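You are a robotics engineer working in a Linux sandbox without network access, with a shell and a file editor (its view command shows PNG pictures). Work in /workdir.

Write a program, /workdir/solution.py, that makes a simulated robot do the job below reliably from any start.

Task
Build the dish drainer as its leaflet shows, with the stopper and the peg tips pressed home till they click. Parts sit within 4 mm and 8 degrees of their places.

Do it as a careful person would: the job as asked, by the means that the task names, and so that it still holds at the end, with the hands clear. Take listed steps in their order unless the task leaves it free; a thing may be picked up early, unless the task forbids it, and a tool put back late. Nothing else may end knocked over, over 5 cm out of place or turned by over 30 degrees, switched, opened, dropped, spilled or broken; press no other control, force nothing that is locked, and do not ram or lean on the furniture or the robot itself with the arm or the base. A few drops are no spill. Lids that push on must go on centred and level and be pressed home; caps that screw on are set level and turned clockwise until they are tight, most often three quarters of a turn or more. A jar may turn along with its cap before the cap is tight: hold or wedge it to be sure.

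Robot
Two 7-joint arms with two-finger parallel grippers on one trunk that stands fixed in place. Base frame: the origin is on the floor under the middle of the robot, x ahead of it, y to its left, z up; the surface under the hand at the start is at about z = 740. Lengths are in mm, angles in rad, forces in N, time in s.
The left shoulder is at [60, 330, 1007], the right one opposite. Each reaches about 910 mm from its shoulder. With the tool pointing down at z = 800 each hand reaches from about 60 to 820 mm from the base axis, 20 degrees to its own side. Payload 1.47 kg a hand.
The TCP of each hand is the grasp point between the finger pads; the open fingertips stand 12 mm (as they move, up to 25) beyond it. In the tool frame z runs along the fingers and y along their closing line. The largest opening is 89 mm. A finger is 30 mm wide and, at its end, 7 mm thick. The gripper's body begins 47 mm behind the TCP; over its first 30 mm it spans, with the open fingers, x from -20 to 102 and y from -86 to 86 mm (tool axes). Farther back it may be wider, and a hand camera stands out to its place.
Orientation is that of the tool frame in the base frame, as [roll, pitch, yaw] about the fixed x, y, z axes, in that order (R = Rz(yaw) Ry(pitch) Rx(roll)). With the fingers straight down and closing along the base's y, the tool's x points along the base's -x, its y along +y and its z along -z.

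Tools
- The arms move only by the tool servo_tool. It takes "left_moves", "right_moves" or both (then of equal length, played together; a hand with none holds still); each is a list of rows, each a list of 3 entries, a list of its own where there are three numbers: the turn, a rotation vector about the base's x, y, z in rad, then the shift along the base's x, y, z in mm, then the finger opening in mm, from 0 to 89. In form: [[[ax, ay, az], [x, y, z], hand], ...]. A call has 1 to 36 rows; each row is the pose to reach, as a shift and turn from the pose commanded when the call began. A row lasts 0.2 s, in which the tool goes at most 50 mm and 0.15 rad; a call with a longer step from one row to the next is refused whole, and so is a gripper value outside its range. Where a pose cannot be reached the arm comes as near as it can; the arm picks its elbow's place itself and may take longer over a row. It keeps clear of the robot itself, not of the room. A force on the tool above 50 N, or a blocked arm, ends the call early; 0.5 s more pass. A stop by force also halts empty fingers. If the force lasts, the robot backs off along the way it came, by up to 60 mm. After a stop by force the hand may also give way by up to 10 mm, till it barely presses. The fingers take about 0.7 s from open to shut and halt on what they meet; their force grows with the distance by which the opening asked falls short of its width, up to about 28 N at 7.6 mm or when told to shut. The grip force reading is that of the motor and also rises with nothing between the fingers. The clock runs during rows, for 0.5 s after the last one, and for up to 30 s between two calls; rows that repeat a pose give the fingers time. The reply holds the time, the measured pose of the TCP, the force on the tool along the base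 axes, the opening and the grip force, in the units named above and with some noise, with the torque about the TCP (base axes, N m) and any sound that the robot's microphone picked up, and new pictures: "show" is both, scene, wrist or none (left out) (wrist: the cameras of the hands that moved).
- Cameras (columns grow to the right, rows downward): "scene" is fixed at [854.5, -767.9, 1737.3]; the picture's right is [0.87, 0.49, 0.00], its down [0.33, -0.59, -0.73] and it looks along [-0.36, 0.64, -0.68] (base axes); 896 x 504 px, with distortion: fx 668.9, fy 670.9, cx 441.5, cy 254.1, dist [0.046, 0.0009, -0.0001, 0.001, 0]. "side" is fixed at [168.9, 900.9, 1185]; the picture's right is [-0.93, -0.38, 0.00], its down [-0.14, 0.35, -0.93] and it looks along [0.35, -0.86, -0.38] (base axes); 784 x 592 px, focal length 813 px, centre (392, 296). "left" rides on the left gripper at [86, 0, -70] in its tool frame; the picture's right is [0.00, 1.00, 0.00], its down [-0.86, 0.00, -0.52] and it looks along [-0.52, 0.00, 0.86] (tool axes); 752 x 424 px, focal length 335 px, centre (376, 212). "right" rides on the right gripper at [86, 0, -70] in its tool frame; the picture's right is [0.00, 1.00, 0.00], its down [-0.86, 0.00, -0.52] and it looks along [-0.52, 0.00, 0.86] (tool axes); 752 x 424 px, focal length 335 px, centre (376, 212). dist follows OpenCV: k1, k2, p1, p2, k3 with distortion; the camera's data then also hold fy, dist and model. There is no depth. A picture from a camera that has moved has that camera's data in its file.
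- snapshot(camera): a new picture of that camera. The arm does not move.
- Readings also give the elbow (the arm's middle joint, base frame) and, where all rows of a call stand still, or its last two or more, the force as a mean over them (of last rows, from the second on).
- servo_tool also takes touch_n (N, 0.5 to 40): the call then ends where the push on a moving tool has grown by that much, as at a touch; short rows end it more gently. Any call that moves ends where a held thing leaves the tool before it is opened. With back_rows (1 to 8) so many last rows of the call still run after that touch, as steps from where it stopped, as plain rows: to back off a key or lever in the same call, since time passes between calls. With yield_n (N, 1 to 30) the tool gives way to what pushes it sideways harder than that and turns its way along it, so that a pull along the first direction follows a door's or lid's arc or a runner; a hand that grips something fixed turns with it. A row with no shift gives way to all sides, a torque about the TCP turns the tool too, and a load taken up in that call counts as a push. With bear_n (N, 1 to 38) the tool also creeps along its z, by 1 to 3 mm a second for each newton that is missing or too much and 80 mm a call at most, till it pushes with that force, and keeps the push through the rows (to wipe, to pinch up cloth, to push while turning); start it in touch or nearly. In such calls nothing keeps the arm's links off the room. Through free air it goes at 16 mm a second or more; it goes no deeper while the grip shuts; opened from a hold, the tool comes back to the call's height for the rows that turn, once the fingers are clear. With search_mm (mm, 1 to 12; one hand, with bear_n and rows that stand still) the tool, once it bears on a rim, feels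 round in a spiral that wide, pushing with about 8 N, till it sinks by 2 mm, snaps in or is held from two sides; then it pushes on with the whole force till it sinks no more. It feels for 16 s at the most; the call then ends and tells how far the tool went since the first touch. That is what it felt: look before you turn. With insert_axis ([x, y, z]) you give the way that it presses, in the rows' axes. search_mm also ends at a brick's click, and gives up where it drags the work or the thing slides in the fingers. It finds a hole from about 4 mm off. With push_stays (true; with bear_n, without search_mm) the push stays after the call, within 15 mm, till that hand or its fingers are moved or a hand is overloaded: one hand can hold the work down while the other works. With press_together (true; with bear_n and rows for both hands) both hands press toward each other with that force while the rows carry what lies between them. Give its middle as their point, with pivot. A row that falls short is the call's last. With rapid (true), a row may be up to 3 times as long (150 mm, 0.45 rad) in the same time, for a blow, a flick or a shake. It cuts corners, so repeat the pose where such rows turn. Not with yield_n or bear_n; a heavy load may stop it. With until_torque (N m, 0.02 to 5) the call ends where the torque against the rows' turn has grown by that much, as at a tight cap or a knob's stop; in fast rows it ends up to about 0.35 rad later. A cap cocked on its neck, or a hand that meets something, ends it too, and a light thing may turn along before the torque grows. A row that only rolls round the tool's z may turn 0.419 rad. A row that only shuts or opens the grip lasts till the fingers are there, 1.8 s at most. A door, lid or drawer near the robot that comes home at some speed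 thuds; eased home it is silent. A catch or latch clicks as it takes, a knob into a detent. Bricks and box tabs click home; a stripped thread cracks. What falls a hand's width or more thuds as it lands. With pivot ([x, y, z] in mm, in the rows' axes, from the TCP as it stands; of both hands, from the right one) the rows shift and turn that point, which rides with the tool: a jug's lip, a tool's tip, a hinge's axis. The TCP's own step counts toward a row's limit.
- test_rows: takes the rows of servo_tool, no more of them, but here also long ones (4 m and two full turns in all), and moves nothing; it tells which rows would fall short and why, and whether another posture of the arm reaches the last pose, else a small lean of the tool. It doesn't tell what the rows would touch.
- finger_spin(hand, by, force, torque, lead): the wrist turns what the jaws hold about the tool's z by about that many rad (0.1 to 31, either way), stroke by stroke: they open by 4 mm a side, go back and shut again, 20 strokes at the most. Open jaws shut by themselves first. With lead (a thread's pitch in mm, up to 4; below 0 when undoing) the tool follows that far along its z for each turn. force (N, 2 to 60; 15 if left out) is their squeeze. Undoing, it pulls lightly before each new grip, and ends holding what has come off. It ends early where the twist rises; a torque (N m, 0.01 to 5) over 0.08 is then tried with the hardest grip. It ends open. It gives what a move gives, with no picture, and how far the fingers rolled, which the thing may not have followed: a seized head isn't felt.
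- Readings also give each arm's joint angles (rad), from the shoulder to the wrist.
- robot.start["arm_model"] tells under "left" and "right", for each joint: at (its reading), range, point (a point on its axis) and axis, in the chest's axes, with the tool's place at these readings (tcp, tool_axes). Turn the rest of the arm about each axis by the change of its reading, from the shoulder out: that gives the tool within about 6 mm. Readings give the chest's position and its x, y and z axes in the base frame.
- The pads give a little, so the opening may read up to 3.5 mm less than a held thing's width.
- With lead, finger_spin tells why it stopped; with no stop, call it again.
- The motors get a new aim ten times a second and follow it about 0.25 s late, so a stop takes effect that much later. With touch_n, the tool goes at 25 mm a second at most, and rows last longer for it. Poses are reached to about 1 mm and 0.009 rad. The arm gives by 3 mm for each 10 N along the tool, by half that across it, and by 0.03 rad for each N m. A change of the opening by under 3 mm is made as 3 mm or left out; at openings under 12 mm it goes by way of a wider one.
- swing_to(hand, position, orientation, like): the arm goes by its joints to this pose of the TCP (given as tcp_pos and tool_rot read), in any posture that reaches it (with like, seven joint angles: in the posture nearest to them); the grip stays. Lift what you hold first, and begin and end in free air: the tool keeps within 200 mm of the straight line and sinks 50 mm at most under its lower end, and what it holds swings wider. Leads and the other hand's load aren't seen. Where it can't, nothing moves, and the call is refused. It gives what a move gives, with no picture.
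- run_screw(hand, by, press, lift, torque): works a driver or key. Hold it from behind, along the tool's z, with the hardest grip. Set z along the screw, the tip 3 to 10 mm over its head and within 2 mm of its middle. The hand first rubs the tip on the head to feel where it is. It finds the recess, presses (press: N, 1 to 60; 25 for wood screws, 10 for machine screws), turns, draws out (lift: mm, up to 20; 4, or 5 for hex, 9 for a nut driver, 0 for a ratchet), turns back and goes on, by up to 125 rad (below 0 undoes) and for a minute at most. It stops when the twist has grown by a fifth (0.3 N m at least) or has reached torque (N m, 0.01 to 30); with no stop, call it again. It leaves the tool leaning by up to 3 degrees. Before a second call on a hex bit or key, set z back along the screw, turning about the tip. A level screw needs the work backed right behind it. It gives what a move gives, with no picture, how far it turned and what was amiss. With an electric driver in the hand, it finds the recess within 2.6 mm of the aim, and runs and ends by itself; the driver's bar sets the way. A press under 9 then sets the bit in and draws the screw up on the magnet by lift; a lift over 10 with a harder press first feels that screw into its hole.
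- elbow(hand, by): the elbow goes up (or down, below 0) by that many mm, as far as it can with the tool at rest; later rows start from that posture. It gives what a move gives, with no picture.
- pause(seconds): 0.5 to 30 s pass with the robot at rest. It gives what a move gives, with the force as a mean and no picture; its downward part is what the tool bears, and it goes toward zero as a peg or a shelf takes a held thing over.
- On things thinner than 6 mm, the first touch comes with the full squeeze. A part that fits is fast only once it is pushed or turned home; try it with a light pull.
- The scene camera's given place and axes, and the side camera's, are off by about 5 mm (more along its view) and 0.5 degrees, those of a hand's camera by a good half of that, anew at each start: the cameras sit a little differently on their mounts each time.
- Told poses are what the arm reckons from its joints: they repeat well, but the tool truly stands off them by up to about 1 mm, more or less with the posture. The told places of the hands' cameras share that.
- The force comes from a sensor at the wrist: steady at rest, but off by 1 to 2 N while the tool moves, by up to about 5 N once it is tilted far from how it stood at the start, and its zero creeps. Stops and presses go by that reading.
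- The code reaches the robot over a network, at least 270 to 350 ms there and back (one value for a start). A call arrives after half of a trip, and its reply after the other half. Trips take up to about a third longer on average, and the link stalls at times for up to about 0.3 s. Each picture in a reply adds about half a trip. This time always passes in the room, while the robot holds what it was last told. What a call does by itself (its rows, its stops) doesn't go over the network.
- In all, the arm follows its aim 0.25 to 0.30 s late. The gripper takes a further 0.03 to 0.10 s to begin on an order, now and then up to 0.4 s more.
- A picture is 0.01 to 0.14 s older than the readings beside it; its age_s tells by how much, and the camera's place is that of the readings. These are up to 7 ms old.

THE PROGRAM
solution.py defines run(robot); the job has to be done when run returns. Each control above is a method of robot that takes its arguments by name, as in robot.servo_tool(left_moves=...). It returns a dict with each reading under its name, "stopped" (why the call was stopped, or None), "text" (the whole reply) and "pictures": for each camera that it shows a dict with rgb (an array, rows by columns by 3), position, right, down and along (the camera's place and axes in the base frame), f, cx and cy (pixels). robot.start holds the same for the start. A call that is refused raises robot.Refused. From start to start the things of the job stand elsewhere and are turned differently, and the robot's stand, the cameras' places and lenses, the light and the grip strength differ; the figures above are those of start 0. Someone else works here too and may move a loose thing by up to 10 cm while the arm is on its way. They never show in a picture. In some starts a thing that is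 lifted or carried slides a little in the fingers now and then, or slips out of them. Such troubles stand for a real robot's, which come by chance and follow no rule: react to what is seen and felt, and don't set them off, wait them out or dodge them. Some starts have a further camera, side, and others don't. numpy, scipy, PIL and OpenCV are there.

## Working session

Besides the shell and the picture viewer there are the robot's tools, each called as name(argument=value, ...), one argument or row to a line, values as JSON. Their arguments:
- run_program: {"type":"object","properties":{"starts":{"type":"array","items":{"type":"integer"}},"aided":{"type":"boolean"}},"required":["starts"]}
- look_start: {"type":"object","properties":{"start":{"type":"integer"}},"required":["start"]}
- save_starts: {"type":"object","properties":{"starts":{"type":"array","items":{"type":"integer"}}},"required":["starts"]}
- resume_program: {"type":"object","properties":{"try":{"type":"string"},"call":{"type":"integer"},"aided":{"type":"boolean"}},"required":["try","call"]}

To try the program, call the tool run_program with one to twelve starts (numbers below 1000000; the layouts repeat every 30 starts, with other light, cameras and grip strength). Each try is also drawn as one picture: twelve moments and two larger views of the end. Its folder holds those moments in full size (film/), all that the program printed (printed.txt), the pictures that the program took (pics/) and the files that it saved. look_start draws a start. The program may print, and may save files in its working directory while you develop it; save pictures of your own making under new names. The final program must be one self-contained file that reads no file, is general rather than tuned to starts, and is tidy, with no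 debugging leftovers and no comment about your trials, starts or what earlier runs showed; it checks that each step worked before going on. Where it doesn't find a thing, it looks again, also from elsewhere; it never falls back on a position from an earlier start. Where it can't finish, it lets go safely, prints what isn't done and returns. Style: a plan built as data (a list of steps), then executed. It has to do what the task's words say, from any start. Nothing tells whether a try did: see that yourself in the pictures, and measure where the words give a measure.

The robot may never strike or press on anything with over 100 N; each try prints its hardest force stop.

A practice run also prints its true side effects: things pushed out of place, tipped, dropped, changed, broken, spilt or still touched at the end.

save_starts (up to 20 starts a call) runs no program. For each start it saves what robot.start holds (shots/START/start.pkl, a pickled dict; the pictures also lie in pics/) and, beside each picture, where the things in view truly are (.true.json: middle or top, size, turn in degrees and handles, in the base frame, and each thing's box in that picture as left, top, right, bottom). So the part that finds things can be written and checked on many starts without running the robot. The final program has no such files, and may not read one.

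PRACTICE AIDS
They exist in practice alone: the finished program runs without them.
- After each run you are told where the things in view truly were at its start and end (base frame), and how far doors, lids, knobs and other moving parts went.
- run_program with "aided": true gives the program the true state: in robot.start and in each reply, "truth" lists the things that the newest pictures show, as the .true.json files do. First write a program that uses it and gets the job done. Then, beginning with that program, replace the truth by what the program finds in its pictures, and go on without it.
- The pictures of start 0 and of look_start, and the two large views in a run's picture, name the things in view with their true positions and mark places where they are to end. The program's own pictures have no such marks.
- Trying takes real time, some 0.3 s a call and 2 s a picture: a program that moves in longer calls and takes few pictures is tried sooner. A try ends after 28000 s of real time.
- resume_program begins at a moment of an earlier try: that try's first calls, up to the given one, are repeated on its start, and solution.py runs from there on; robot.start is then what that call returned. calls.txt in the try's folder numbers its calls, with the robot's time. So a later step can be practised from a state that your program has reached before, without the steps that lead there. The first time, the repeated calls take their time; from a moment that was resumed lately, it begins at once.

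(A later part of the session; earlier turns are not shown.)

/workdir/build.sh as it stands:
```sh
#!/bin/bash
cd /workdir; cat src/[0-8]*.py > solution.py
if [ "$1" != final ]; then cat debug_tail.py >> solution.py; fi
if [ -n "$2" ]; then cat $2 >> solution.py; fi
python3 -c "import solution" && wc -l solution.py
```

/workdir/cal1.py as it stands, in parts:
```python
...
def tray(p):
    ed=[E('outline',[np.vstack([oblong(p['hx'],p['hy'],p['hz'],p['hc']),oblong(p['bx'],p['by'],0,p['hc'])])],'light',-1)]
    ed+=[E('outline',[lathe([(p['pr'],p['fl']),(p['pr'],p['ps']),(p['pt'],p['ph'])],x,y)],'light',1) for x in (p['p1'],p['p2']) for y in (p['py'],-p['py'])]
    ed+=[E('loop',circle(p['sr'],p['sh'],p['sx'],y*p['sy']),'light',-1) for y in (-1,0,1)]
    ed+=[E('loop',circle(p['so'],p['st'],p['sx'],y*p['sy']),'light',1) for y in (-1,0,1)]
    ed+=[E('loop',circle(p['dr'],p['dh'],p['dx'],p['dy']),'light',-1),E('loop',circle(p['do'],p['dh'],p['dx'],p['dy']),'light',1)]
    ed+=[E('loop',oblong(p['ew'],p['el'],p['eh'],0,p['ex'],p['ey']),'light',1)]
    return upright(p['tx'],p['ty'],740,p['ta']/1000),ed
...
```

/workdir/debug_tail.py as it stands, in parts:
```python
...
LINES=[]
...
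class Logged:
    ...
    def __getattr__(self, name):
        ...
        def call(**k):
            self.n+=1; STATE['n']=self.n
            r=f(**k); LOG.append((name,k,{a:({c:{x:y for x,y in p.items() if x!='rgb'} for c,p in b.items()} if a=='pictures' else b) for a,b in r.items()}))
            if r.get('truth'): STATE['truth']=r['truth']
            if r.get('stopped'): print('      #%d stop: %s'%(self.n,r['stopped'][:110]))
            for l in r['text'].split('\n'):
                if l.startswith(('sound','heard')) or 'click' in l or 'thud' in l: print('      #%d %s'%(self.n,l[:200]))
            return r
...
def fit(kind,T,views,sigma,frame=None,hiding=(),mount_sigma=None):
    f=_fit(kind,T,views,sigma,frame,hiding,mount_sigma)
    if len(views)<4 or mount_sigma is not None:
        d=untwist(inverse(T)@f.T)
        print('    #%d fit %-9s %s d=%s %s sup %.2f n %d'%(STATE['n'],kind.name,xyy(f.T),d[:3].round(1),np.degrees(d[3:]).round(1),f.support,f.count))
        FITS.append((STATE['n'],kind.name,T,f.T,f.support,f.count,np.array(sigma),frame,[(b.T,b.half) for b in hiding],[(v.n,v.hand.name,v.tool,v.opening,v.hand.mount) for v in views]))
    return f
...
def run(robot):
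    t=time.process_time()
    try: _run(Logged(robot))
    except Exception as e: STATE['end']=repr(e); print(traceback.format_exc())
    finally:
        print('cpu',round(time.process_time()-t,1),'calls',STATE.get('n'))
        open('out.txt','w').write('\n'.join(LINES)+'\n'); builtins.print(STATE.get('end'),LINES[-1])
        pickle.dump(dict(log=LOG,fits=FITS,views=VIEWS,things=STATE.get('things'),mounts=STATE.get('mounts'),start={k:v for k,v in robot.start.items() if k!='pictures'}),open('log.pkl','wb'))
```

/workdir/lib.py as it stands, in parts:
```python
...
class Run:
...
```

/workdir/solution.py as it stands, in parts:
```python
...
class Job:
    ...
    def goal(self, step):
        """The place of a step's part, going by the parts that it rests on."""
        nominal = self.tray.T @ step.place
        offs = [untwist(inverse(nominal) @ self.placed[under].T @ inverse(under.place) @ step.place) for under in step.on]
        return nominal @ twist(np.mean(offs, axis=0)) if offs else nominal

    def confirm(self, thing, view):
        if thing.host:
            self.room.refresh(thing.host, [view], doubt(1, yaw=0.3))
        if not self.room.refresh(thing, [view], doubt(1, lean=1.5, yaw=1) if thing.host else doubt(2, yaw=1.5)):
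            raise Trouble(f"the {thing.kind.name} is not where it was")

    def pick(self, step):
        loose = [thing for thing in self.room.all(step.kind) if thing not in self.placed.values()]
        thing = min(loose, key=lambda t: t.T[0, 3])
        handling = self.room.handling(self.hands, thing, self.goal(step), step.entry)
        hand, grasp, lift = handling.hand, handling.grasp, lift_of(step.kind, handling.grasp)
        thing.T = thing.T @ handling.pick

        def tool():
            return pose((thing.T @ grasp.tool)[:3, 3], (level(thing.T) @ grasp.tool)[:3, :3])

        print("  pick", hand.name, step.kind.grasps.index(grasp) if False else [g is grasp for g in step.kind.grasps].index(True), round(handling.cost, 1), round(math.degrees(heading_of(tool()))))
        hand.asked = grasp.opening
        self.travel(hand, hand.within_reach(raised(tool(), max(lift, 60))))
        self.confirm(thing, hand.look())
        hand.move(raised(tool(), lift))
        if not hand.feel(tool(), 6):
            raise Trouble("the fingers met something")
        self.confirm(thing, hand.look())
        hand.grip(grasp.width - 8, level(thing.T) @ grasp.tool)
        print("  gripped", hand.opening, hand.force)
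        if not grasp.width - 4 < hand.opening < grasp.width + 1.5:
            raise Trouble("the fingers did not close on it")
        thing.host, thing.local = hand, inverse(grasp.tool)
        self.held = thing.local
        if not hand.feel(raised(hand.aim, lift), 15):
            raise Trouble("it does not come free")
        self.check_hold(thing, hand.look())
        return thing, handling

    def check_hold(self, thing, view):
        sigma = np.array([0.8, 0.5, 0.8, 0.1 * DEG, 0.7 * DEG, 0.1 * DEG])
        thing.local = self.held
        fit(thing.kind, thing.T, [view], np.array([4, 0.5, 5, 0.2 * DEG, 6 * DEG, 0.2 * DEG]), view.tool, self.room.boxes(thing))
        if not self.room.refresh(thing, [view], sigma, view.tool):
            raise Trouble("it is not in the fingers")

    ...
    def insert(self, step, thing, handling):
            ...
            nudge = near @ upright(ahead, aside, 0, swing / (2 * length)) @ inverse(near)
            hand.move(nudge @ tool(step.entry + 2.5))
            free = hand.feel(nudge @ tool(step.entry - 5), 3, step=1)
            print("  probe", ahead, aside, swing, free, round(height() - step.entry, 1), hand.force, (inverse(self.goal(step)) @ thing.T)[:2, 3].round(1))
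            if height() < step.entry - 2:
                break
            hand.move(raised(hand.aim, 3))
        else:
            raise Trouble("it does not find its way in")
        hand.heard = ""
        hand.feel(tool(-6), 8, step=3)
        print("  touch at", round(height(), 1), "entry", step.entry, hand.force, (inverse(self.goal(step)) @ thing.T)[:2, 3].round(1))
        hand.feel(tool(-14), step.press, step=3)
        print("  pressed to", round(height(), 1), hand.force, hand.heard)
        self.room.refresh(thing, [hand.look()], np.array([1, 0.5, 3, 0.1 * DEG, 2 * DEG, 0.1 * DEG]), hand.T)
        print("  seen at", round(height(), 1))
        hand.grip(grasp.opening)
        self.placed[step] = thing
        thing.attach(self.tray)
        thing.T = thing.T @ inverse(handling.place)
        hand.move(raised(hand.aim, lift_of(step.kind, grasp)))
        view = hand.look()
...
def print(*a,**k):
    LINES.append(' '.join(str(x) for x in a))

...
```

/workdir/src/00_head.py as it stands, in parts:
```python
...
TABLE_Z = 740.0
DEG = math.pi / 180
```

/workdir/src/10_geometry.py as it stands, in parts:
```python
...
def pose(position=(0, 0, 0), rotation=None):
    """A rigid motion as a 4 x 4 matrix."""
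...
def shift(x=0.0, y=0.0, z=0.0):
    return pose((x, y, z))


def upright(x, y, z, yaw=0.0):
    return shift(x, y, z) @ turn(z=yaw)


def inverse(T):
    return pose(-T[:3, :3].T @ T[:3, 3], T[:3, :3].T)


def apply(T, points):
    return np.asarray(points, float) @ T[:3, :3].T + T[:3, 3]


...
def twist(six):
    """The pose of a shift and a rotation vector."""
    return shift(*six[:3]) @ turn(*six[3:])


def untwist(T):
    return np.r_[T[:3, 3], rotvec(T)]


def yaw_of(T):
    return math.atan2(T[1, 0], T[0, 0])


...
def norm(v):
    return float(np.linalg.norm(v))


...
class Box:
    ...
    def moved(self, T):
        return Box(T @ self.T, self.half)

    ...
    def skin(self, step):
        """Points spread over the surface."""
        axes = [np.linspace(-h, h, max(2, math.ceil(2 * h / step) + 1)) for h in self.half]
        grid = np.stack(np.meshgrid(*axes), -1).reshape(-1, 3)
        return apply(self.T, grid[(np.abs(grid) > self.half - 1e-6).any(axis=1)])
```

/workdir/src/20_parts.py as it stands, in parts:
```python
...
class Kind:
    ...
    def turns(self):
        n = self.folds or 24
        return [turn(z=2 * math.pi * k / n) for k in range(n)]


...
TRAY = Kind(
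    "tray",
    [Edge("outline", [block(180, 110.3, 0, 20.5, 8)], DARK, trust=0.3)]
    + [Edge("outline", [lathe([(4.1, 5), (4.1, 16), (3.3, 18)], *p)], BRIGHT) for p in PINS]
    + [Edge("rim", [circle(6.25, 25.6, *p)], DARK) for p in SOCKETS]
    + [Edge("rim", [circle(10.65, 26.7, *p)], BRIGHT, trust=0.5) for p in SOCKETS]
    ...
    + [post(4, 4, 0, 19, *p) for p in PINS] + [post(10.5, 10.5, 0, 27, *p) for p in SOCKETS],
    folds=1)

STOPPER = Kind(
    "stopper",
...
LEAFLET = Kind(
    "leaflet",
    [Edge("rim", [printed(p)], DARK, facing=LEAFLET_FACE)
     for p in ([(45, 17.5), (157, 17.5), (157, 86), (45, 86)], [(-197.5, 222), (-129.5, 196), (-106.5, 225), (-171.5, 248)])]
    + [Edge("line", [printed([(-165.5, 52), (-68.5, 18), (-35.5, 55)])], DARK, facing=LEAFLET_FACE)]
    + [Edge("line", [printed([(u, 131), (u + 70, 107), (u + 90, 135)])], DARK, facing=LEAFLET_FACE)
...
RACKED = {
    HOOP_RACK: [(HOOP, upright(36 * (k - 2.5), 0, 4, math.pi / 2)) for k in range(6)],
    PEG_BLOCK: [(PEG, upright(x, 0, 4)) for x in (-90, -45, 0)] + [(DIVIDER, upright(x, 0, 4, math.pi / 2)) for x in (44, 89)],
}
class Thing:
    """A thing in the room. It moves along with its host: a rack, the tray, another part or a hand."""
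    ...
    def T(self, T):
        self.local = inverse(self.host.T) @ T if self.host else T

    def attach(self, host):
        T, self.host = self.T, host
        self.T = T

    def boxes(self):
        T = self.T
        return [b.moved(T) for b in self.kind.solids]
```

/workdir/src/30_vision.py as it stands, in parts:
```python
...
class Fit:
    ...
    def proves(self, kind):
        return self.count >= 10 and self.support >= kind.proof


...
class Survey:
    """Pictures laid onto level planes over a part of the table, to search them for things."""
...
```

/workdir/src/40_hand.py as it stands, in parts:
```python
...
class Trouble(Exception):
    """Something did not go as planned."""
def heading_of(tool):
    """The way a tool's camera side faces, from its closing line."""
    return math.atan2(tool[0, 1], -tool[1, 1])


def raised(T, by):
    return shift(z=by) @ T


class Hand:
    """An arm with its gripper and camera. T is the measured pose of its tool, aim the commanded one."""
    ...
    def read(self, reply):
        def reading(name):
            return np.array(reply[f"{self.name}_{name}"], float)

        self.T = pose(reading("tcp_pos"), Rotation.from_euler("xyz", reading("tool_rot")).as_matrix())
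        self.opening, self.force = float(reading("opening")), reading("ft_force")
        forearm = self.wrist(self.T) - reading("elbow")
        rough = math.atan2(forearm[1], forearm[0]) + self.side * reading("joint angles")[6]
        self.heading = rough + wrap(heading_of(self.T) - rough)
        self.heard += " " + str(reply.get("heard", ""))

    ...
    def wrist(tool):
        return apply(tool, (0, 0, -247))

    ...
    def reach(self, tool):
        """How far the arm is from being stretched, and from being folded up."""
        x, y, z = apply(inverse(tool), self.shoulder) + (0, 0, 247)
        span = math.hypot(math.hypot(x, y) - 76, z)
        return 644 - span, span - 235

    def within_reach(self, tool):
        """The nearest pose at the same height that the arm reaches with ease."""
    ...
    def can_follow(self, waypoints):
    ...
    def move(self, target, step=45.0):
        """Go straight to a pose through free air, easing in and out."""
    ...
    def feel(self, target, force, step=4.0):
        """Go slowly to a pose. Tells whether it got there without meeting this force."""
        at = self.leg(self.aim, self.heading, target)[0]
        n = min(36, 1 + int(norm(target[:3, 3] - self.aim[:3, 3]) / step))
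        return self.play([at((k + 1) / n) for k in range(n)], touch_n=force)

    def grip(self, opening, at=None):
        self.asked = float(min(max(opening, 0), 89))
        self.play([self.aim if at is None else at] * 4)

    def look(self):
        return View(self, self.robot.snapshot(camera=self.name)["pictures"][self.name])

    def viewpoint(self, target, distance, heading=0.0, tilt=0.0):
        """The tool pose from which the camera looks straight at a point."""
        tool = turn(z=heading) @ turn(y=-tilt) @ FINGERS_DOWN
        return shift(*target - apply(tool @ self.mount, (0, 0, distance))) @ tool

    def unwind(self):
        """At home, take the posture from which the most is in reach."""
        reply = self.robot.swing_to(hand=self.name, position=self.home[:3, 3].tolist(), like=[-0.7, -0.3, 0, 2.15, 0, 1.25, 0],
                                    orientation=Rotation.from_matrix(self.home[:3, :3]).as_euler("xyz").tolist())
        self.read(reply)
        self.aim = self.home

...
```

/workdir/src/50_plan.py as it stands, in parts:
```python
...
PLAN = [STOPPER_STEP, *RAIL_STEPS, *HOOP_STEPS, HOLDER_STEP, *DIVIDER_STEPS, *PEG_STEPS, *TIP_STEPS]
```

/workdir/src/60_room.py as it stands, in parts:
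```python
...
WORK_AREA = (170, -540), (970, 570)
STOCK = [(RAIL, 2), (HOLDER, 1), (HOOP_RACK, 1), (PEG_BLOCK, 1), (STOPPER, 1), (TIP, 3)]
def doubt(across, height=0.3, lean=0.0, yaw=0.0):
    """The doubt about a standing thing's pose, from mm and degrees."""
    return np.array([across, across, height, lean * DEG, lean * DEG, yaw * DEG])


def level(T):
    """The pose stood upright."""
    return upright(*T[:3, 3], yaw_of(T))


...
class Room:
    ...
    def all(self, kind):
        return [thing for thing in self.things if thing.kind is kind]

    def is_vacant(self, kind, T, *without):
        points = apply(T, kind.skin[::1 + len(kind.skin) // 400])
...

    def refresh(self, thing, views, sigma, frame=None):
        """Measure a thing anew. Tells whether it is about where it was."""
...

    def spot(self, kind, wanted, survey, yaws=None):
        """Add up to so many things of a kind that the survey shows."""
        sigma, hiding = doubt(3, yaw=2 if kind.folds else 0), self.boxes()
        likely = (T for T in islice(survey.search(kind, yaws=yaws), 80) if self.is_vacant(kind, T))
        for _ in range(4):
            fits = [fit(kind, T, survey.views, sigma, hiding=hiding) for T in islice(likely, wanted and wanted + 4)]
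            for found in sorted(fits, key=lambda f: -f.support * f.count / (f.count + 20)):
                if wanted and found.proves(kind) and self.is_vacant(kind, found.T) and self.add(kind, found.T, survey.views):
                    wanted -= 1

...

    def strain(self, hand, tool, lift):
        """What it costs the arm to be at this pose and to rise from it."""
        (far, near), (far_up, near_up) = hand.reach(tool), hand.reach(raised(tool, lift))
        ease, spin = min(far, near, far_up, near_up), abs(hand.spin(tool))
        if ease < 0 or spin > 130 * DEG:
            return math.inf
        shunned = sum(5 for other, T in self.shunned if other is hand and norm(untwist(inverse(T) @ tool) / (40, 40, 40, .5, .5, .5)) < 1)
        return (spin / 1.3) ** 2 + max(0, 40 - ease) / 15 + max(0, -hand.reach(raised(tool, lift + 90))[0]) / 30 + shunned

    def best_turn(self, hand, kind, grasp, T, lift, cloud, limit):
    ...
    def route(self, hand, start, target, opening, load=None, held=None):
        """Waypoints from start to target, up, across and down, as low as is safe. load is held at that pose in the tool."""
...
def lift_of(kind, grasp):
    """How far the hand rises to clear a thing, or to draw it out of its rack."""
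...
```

```bash
cd /workdir && grep -rh -A3 -i 'test_rows' runs/00*/calls.txt | head -8; grep -l test_rows runs/*/solution.py | head; grep -h -i 'fall short\|would' runs/00*/printed.txt runs/00*/out.txt 2>/dev/null | cut -c1-500 | sort | uniq | head -8; cat t2.py; cat mont.py; python3 - <<'E'
from lib import *
R=Run('011_start0')
for n in (69,71,72): print(R.log[n-1][0],{k:v for k,v in R.log[n-1][1].items() if 'moves' not in k}); print(R.log[n-1][2]['text']); print(list(R.log[n-1][2]))
E
```

```text
26 38.8 s test_rows
27 39.1 s test_rows
28 39.5 s test_rows
29 41.5 s servo_tool
30 43.4 s servo_tool
31 45.8 s servo_tool
runs/006_start0/solution.py
runs/007_start0/solution.py
runs/007_start25/solution.py
runs/008_start0/solution.py
runs/009_start0/solution.py
runs/010_start0/solution.py
runs/011_start0/solution.py
runs/011_start1/solution.py
runs/011_start2/solution.py
runs/011_start3/solution.py
{'stopped': None, 'text': 'left hand would fall short: row 1, 2 (row 1: the arm is stretched; short by 26.0 mm and 0.0 rad; no clear posture reaches the last pose from here)', 'left hand would fall short': 'row 1, 2 (row 1: the arm is stretched; short by 26.0 mm and 0.0 rad; no clear posture reaches the last pose from here)', 'pictures': {}}
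{'stopped': None, 'text': 'left hand would fall short: row 3 (row 3: joint 7 at its end (1 is at the shoulder); short by 0.0 mm and 0.838 rad; another posture of the arm reaches the last pose)', 'left hand would fall short': 'row 3 (row 3: joint 7 at its end (1 is at the shoulder); short by 0.0 mm and 0.838 rad; another posture of the arm reaches the last pose)', 'pictures': {}}
from lib import *
for name in sys.argv[2:]:
  r=Run(name); vs=r.survey_views()
  room=Room(); room.things=[Thing(KINDS[n],T) for n,T in r.things if n in('tray','leaflet','rail')]
  S=Survey(vs,*WORK_AREA)
  for k in [KINDS[n] for n in sys.argv[1].split(',')]:
    res=list(islice(S.search(k),8)); print(k.name)
    for T in res:
        f=fit(k,T,vs,doubt(3,yaw=2 if k.folds else 0),hiding=room.boxes()); 
        print('   ',xyy(T),'->',xyy(f.T),round(f.support,2),f.count,room.is_vacant(k,f.T))
import sys,cv2,numpy as np
def mont(files,out='view/m.png',cols=2,scale=1.0,rot=False):
    ims=[cv2.imread(f) if isinstance(f,str) else f for f in files]
    if rot: ims=[np.ascontiguousarray(i[::-1,::-1]) for i in ims]
    ims=[cv2.resize(i,None,fx=scale,fy=scale,interpolation=cv2.INTER_CUBIC if scale>1 else cv2.INTER_AREA) for i in ims]
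    for i,f in zip(ims,files):
        if isinstance(f,str): cv2.putText(i,f.split('/')[-1][:-4],(3,14),0,0.5,(0,255,255),1)
    h=max(i.shape[0] for i in ims); w=max(i.shape[1] for i in ims)
    rows=(len(ims)+cols-1)//cols
    M=np.zeros((rows*h,cols*w,3),np.uint8)
    for k,i in enumerate(ims): M[k//cols*h:k//cols*h+i.shape[0],k%cols*w:k%cols*w+i.shape[1]]=i
    cv2.imwrite(out,M)
if __name__=='__main__':
    mont(sys.argv[3:],cols=int(sys.argv[1]),scale=float(sys.argv[2]))
servo_tool {'touch_n': 3}
t: 180.6
left_tcp_pos: [389.0, -24.5, 784.4]
left_tool_rot: [3.14, -0.173, -0.783]
left_ft_force: [-0.2, 0.1, 1.0]
left_wrist_torque: [0.0, -0.03, 0.0]
left_opening: 13.9
left_finger_force: 22.9
left_joint angles: [1.503, 0.354, -0.639, 2.327, 0.506, 0.396, -0.328]
left_elbow: [101.2, 191.0, 1267.1]
right_tcp_pos: [309.8, -545.1, 1017.1]
right_tool_rot: [-3.142, 0.004, -0.7]
right_ft_force: [0.2, 0.1, -0.2]
right_wrist_torque: [-0.01, 0.02, 0.0]
right_opening: 13.5
right_finger_force: 0.0
right_joint angles: [-0.688, -0.504, -0.019, 2.368, -0.01, 1.281, 0.0]
right_elbow: [-15.0, -270.1, 1288.8]
left joints allow a turn about the tool's z of: [3.84, -3.84]
chest position: [0.0, -0.0, 1007.1]
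chest axes: [[1.0, 0.0, 0.0], [0.0, 1.0, 0.0], [0.0, 0.0, 1.0]]
stopped in row 8 (left hand): the force on the tool changed by as much as was asked; the commanded pose now lies on the row's line, as far along as the tool got
['stopped', 'text', 't', 'left_tcp_pos', 'left_tool_rot', 'left_ft_force', 'left_wrist_torque', 'left_opening', 'left_finger_force', 'left_joint angles', 'left_elbow', 'right_tcp_pos', 'right_tool_rot', 'right_ft_force', 'right_wrist_torque', 'right_opening', 'right_finger_force', 'right_joint angles', 'right_elbow', "left joints allow a turn about the tool's z of", 'chest position', 'chest axes', 'stopped in row 8 (left hand)', 'pictures']
servo_tool {'touch_n': 30}
t: 184.5
left_tcp_pos: [388.8, -24.9, 781.5]
left_tool_rot: [-3.14, -0.174, -0.789]
left_ft_force: [-2.8, 2.3, 2.5]
left_wrist_torque: [0.01, -0.08, -0.01]
left_opening: 13.9
left_finger_force: 22.3
left_joint angles: [1.487, 0.36, -0.62, 2.328, 0.508, 0.384, -0.333]
left_elbow: [102.0, 189.9, 1266.1]
right_tcp_pos: [309.8, -545.1, 1017.2]
right_tool_rot: [-3.142, 0.004, -0.7]
right_ft_force: [0.2, 0.0, -0.2]
right_wrist_torque: [0.0, 0.03, -0.01]
right_opening: 13.5
right_finger_force: 0.0
right_joint angles: [-0.688, -0.504, -0.019, 2.368, -0.01, 1.281, 0.0]
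right_elbow: [-15.0, -270.1, 1288.8]
left joints allow a turn about the tool's z of: [3.84, -3.84]
chest position: [-0.1, 0.1, 1007.1]
chest axes: [[1.0, 0.0, 0.0001], [0.0, 1.0, -0.0001], [-0.0001, 0.0001, 1.0]]
heard: snap
stopped in row 6 (left hand): the force on the tool changed by as much as was asked; the commanded pose now lies on the row's line, as far along as the tool got
['stopped', 'text', 't', 'left_tcp_pos', 'left_tool_rot', 'left_ft_force', 'left_wrist_torque', 'left_opening', 'left_finger_force', 'left_joint angles', 'left_elbow', 'right_tcp_pos', 'right_tool_rot', 'right_ft_force', 'right_wrist_torque', 'right_opening', 'right_finger_force', 'right_joint angles', 'right_elbow', "left joints allow a turn about the tool's z of", 'chest position', 'chest axes', 'heard', 'stopped in row 6 (left hand)', 'pictures']
snapshot {'camera': 'left'}
taken
['stopped', 'text', 'taken', 'pictures']
```

```bash
cd /workdir && python3 - <<'E'
import re
def sub(f,a,b,n=1):
    s=open(f).read(); assert a in s,(f,a); open(f,'w').write(s.replace(a,b,n))
sub('src/20_parts.py','self.local = inverse(self.host.T) @ T if self.host else T','self.local = twist(untwist(inverse(self.host.T) @ T if self.host else T))')
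sub('src/20_parts.py','    folds=1)\n\nSTOPPER','    folds=1, proof=0.3)\n\nSTOPPER')
sub('src/40_hand.py','''        forearm = self.wrist(self.T) - reading("elbow")
        rough = math.atan2(forearm[1], forearm[0]) + self.side * reading("joint angles")[6]
''','''        forearm, joints = self.wrist(self.T) - reading("elbow"), reading("joint angles")
        self.wound = max(abs(joints[0]), abs(joints[2])) > 1.45
        rough = math.atan2(forearm[1], forearm[0]) + self.side * joints[6]
''')
s=open('src/60_room.py').read()
a=s.index('    def spot('); b=s.index('    def strain(')
s=s[:a]+'''    def carried_by(self, host):
        return [thing for thing in self.things if thing.host is host]

    def sightings(self, kind, survey, yaws=None, without=()):
        """Yields the poses at which the survey shows a thing of this kind that is not known yet, the clearest first."""
        sigma, hiding = doubt(3, yaw=2 if kind.folds else 0), self.boxes(*without)
        likely = (T for T in islice(survey.search(kind, yaws=yaws), 80) if self.is_vacant(kind, T, *without))
        for _ in range(4):
            fits = [fit(kind, T, survey.views, sigma, hiding=hiding) for T in islice(likely, 6)]
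            for found in sorted(fits, key=lambda f: -f.support * f.count / (f.count + 20)):
                if found.proves(kind) and self.is_vacant(kind, found.T, *without):
                    yield found.T

    def locate(self, thing, survey, yaws=None):
        """Find a thing in a survey; a rack counts only if its parts are seen in it. Tells whether it was found."""
        kind, parts = thing.kind, self.carried_by(thing)

        def fullness(T):
            hiding = [box.moved(T) for box in kind.solids]
            return np.mean([fit(part.kind, T @ part.local, survey.views, doubt(1, lean=1), hiding=hiding).support for part in parts])

        for T in self.sightings(kind, survey, yaws, [thing] + parts):
            if kind in RACKED and parts:
                score, T = max(((fullness(T @ half), T @ half) for half in kind.turns()), key=lambda pair: pair[0])
                if score < 0.3:
                    continue
            thing.T = T
            return True
        return False

    def spot(self, kind, survey, yaws=None):
        """Add one more thing of a kind, if the survey shows it."""
        thing = Thing(kind, pose())
        family = [thing] + [Thing(k, local, thing) for k, local in RACKED.get(kind, ())]
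        self.things += family
        if self.locate(thing, survey, yaws):
            return thing
        del self.things[-len(family):]
        return None

'''+s[b:]
s=s.replace('''        return (spin / 1.3) ** 2 + max(0, 40 - ease) / 15 + max(0, -hand.reach(raised(tool, lift + 90))[0]) / 30 + shunned
''','''        across = max(0, -hand.side * tool[1, 3] - 60) / 100
        return (spin / 1.3) ** 2 + max(0, 40 - ease) / 15 + max(0, -hand.reach(raised(tool, lift + 90))[0]) / 30 + across + shunned
''')
open('src/60_room.py','w').write(s)
E
cat > src/70_job.py <<'E'
# ---------------------------------------------------------------- the job

NUDGES = sorted(product(1.3 * np.arange(-3, 4), 1.3 * np.arange(-2, 3), 1.6 * np.arange(-2, 3)),
                key=lambda n: n[0] ** 2 + 1.5 * n[1] ** 2 + 0.5 * n[2] ** 2)


class Job:
    def __init__(self, robot):
        self.robot = robot
        self.hands = [Hand(robot, "left", 1), Hand(robot, "right", -1)]
        self.room, self.tray, self.placed = Room(), None, {}
        self.thing, self.handling = None, None

    def load(self, hand):
        return next(iter(self.room.carried_by(hand)), None)

    def way(self, hand, target):
        load = self.load(hand)
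        return self.room.route(hand, hand.aim, target, max(hand.opening, hand.asked), load, load and load.local) if self.tray else [target]

    def park(self, hand):
        if norm(hand.T[:3, 3] - hand.home[:3, 3]) > 20:
            for waypoint in self.way(hand, hand.home):
                hand.move(waypoint)
            hand.unwind()

    def travel(self, hand, target):
        for other in self.hands:
            if other is not hand or other.wound and not self.load(hand):
                self.park(other)
        way = self.way(hand, target)
        if way and not hand.can_follow(way):
            self.park(hand)
            way = self.way(hand, target)
        for waypoint in way:
            hand.move(waypoint)

    def look_at(self, hand, point, distance, heading=0.0, tilt=0.0):
        self.travel(hand, hand.within_reach(hand.viewpoint(point, distance, heading * DEG, tilt * DEG)))
        return hand.look()

    def survey(self):
        room, views = self.room, []
        for hand in self.hands:
            hand.asked = 14.0
            hand.move(hand.home)
            hand.unwind()
        for hand in self.hands:
            for x, y, distance, tilt in ((400, 370, 400, 31), (400, 150, 400, 31), (700, 130, 430, 51), (700, 340, 430, 51)):
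                views.append(self.look_at(hand, (x, y * hand.side, TABLE_Z), distance, 0, tilt))
        self.tray = room.spot(TRAY, Survey(views, *WORK_AREA), np.arange(-125, -55, 1.0) * DEG)
        for hand in self.hands[::-1]:
            views += self.calibrate(hand, views)
        behind = apply(self.tray.T, (0, 200, 0))[:2]
        room.spot(LEAFLET, Survey(views, behind - (130, 230), behind + (260, 230)), yaw_of(self.tray.T) + np.arange(-30, 30, 1.0) * DEG)
        survey = Survey(views, *WORK_AREA)
        for kind, wanted in STOCK:
            for _ in range(wanted):
                room.spot(kind, survey)

    def calibrate(self, hand, earlier):
        middle = self.tray.T[:3, 3]
        bearing = math.degrees(math.atan2(middle[1] - hand.shoulder[1], middle[0] - hand.shoulder[0]))
        views = [self.look_at(hand, middle, distance, bearing + hand.side * spin, tilt)
                 for distance, spin, tilt in ((310, -95, 0), (300, -30, 25), (310, 95, 0), (330, 20, 55))]
        self.tray.T = fit(TRAY, self.tray.T, views + [view for view in earlier if view.hand is hand], doubt(5, 1, 0.1, 1), mount_sigma=(3, 3, 3, 0.006, 0.006, 0.006)).T
        return views

    def goal(self, step):
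        """The place of a step's part, going by the parts that it rests on."""
        nominal = self.tray.T @ step.place
        offs = [untwist(inverse(nominal) @ self.placed[under].T @ inverse(under.place) @ step.place) for under in step.on]
        return nominal @ twist(np.mean(offs, axis=0)) if offs else nominal

    def confirm(self, thing, view):
        if thing.host:
            there = self.room.refresh(thing.host, [view], doubt(1, yaw=0.3))
            there |= self.room.refresh(thing, [view], doubt(0.6, lean=0.5, yaw=0.6))
        else:
            there = self.room.refresh(thing, [view], doubt(2, yaw=1.5))
        if not there:
            raise Trouble(f"the {thing.kind.name} is not where it was")

    def search(self, thing):
        """Look for a thing around the place where it was."""
        middle, views = np.r_[thing.T[:2, 3], TABLE_Z], []
        hand = min(self.hands, key=lambda h: norm(h.shoulder - middle))
        bearing = math.degrees(math.atan2(middle[1] - hand.shoulder[1], middle[0] - hand.shoulder[0]))
        for spin in (-35, 35, 0):
            views.append(self.look_at(hand, middle, 350, bearing + spin, 31))
            if len(views) > 1 and self.room.locate(thing, Survey(views, middle[:2] - 260, middle[:2] + 260)):
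                return
        raise RuntimeError(f"the {thing.kind.name} is not to be found")

    def pick(self, step):
        loose = [thing for thing in self.room.all(step.kind) if thing not in self.placed.values()]
        thing = self.thing = min(loose, key=lambda t: t.T[0, 3])
        handling = self.handling = self.room.handling(self.hands, thing, self.goal(step), step.entry)
        hand, grasp, lift = handling.hand, handling.grasp, lift_of(step.kind, handling.grasp)
        thing.T = thing.T @ handling.pick

        def tool():
            return pose((thing.T @ grasp.tool)[:3, 3], (level(thing.T) @ grasp.tool)[:3, :3])

        print("  pick", hand.name, [g is grasp for g in step.kind.grasps].index(True), round(handling.cost, 1), round(math.degrees(heading_of(tool()))))
        hand.asked = grasp.opening
        self.travel(hand, hand.within_reach(raised(tool(), max(lift, 60))))
        self.confirm(thing, hand.look())
        hand.move(raised(tool(), lift))
        if not hand.feel(tool(), 6):
            raise Trouble("the fingers met something")
        self.confirm(thing, hand.look())
        hand.grip(grasp.width - 8, level(thing.T) @ grasp.tool)
        print("  gripped", hand.opening, hand.force)
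        if not grasp.width - 4 < hand.opening < grasp.width + 1.5:
            raise Trouble("the fingers did not close on it")
        thing.host, thing.local = hand, inverse(grasp.tool)
        self.held = thing.local
        if not hand.feel(raised(hand.aim, lift), 15):
            raise Trouble("it does not come free")
        self.check_hold(thing, hand.look())

    def check_hold(self, thing, view):
        sigma = np.array([0.8, 0.5, 0.8, 0.1 * DEG, 0.7 * DEG, 0.1 * DEG])
        thing.local = self.held
        fit(thing.kind, thing.T, [view], np.array([4, 0.5, 5, 0.2 * DEG, 6 * DEG, 0.2 * DEG]), view.tool, self.room.boxes(thing))
        if not self.room.refresh(thing, [view], sigma, view.tool):
            raise Trouble("it is not in the fingers")

    def measure(self, step, hand, thing):
        view = hand.look()
        self.check_hold(thing, view)
        self.room.refresh(self.tray, [view], doubt(1, 0.2, yaw=0.2))
        for under in step.on:
            self.room.refresh(self.placed[under], [view], doubt(0.4, 0.3, 0.3, 0.2))

    def insert(self, step):
        thing, handling = self.thing, self.handling
        hand, grasp = handling.hand, handling.grasp

        def tool(height):
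            return raised(self.goal(step) @ handling.place @ inverse(thing.local), height)

        def height():
            return thing.T[2, 3] - self.goal(step)[2, 3]

        heading = heading_of(tool(0))
        back = 15 if step.kind.height < 30 and not step.kind.folds else 0
        self.travel(hand, shift(-back * math.cos(heading), -back * math.sin(heading)) @ tool(step.entry + 25))
        self.measure(step, hand, thing)
        hand.move(tool(step.entry + 4))
        self.measure(step, hand, thing)
        length = step.kind.skin[:, :2].max()
        near = upright(*self.goal(step)[:3, 3], heading) @ shift(x=length)
        for ahead, aside, swing in [n for n in NUDGES if step.kind.folds or not n[2]][:25]:
            nudge = near @ upright(ahead, aside, 0, swing / (2 * length)) @ inverse(near)
            hand.move(nudge @ tool(step.entry + 2.5))
            free = hand.feel(nudge @ tool(step.entry - 5), 3, step=1)
            print("  probe", ahead, aside, swing, free, round(height() - step.entry, 1), hand.force, (inverse(self.goal(step)) @ thing.T)[:2, 3].round(1))
            if height() < step.entry - 2:
                break
            hand.move(raised(hand.aim, 3))
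        else:
            raise Trouble("it does not find its way in")
        hand.heard = ""
        hand.feel(tool(-6), 8, step=3)
        print("  touch at", round(height(), 1), "entry", step.entry, hand.force, (inverse(self.goal(step)) @ thing.T)[:2, 3].round(1))
        hand.feel(tool(-14), step.press, step=3)
        print("  pressed to", round(height(), 1), hand.force, hand.heard)
        self.room.refresh(thing, [hand.look()], np.array([1, 0.5, 3, 0.1 * DEG, 2 * DEG, 0.1 * DEG]), hand.T)
        print("  seen at", round(height(), 1))
        hand.grip(grasp.opening)
        self.placed[step] = thing
        thing.attach(self.tray)
        thing.T = thing.T @ inverse(handling.place)
        hand.move(raised(hand.aim, lift_of(step.kind, grasp)))
        view = hand.look()
        self.room.refresh(thing, [view], doubt(0.7, 1.5, 1, 1))
        off = untwist(inverse(self.goal(step)) @ thing.T)
        print("  rests", off[:3].round(1), np.degrees(off[3:]).round(1))

    def recover(self):
        thing, hand, grasp = self.thing, self.handling.hand, self.handling.grasp
        self.robot.snapshot(camera="scene")
        hand.look()
        if thing.host is hand:
            hand.grip(hand.asked)
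            if hand.opening > grasp.width - 2:
                raise RuntimeError("still held")
            thing.attach(None)
        hand.grip(grasp.opening)
        hand.move(hand.within_reach(raised(hand.aim, lift_of(thing.kind, grasp))))
        self.search(thing.host or thing)


def run(robot):
    job = Job(robot)
    job.survey()
    for step in PLAN:
        print(step.words)
        for _ in range(3):
            try:
                job.pick(step)
                job.insert(step)
                break
            except Trouble as trouble:
                print("  TROUBLE", trouble)
                job.recover()
        else:
            return
    for hand in job.hands:
        job.park(hand)
    print("DONE")
E
python3 - <<'E'
f='/workdir/debug_tail.py'; s=open(f).read()
s=s.replace("if r.get('stopped'): print('      #%d stop: %s'%(self.n,r['stopped'][:110]))","if r.get('stopped') and 'as much as was asked' not in r['stopped']: print('      #%d STOP: %s'%(self.n,r['stopped'][:200]))\n            if name=='test_rows' and 'fall short' in r['text']: print('      #%d TEST %s'%(self.n,r['text'][:200]))")
s=s.replace("builtins.print(STATE.get('end'),LINES[-1])","builtins.print(STATE.get('end'),*LINES[-1:],[l for l in LINES if l[:1]!=' '][-3:-1] if not STATE.get('end') else '',sum('TROUBLE' in l for l in LINES),'troubles')")
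open(f,'w').write(s)
E
./build.sh
```

```text
1310 solution.py
```

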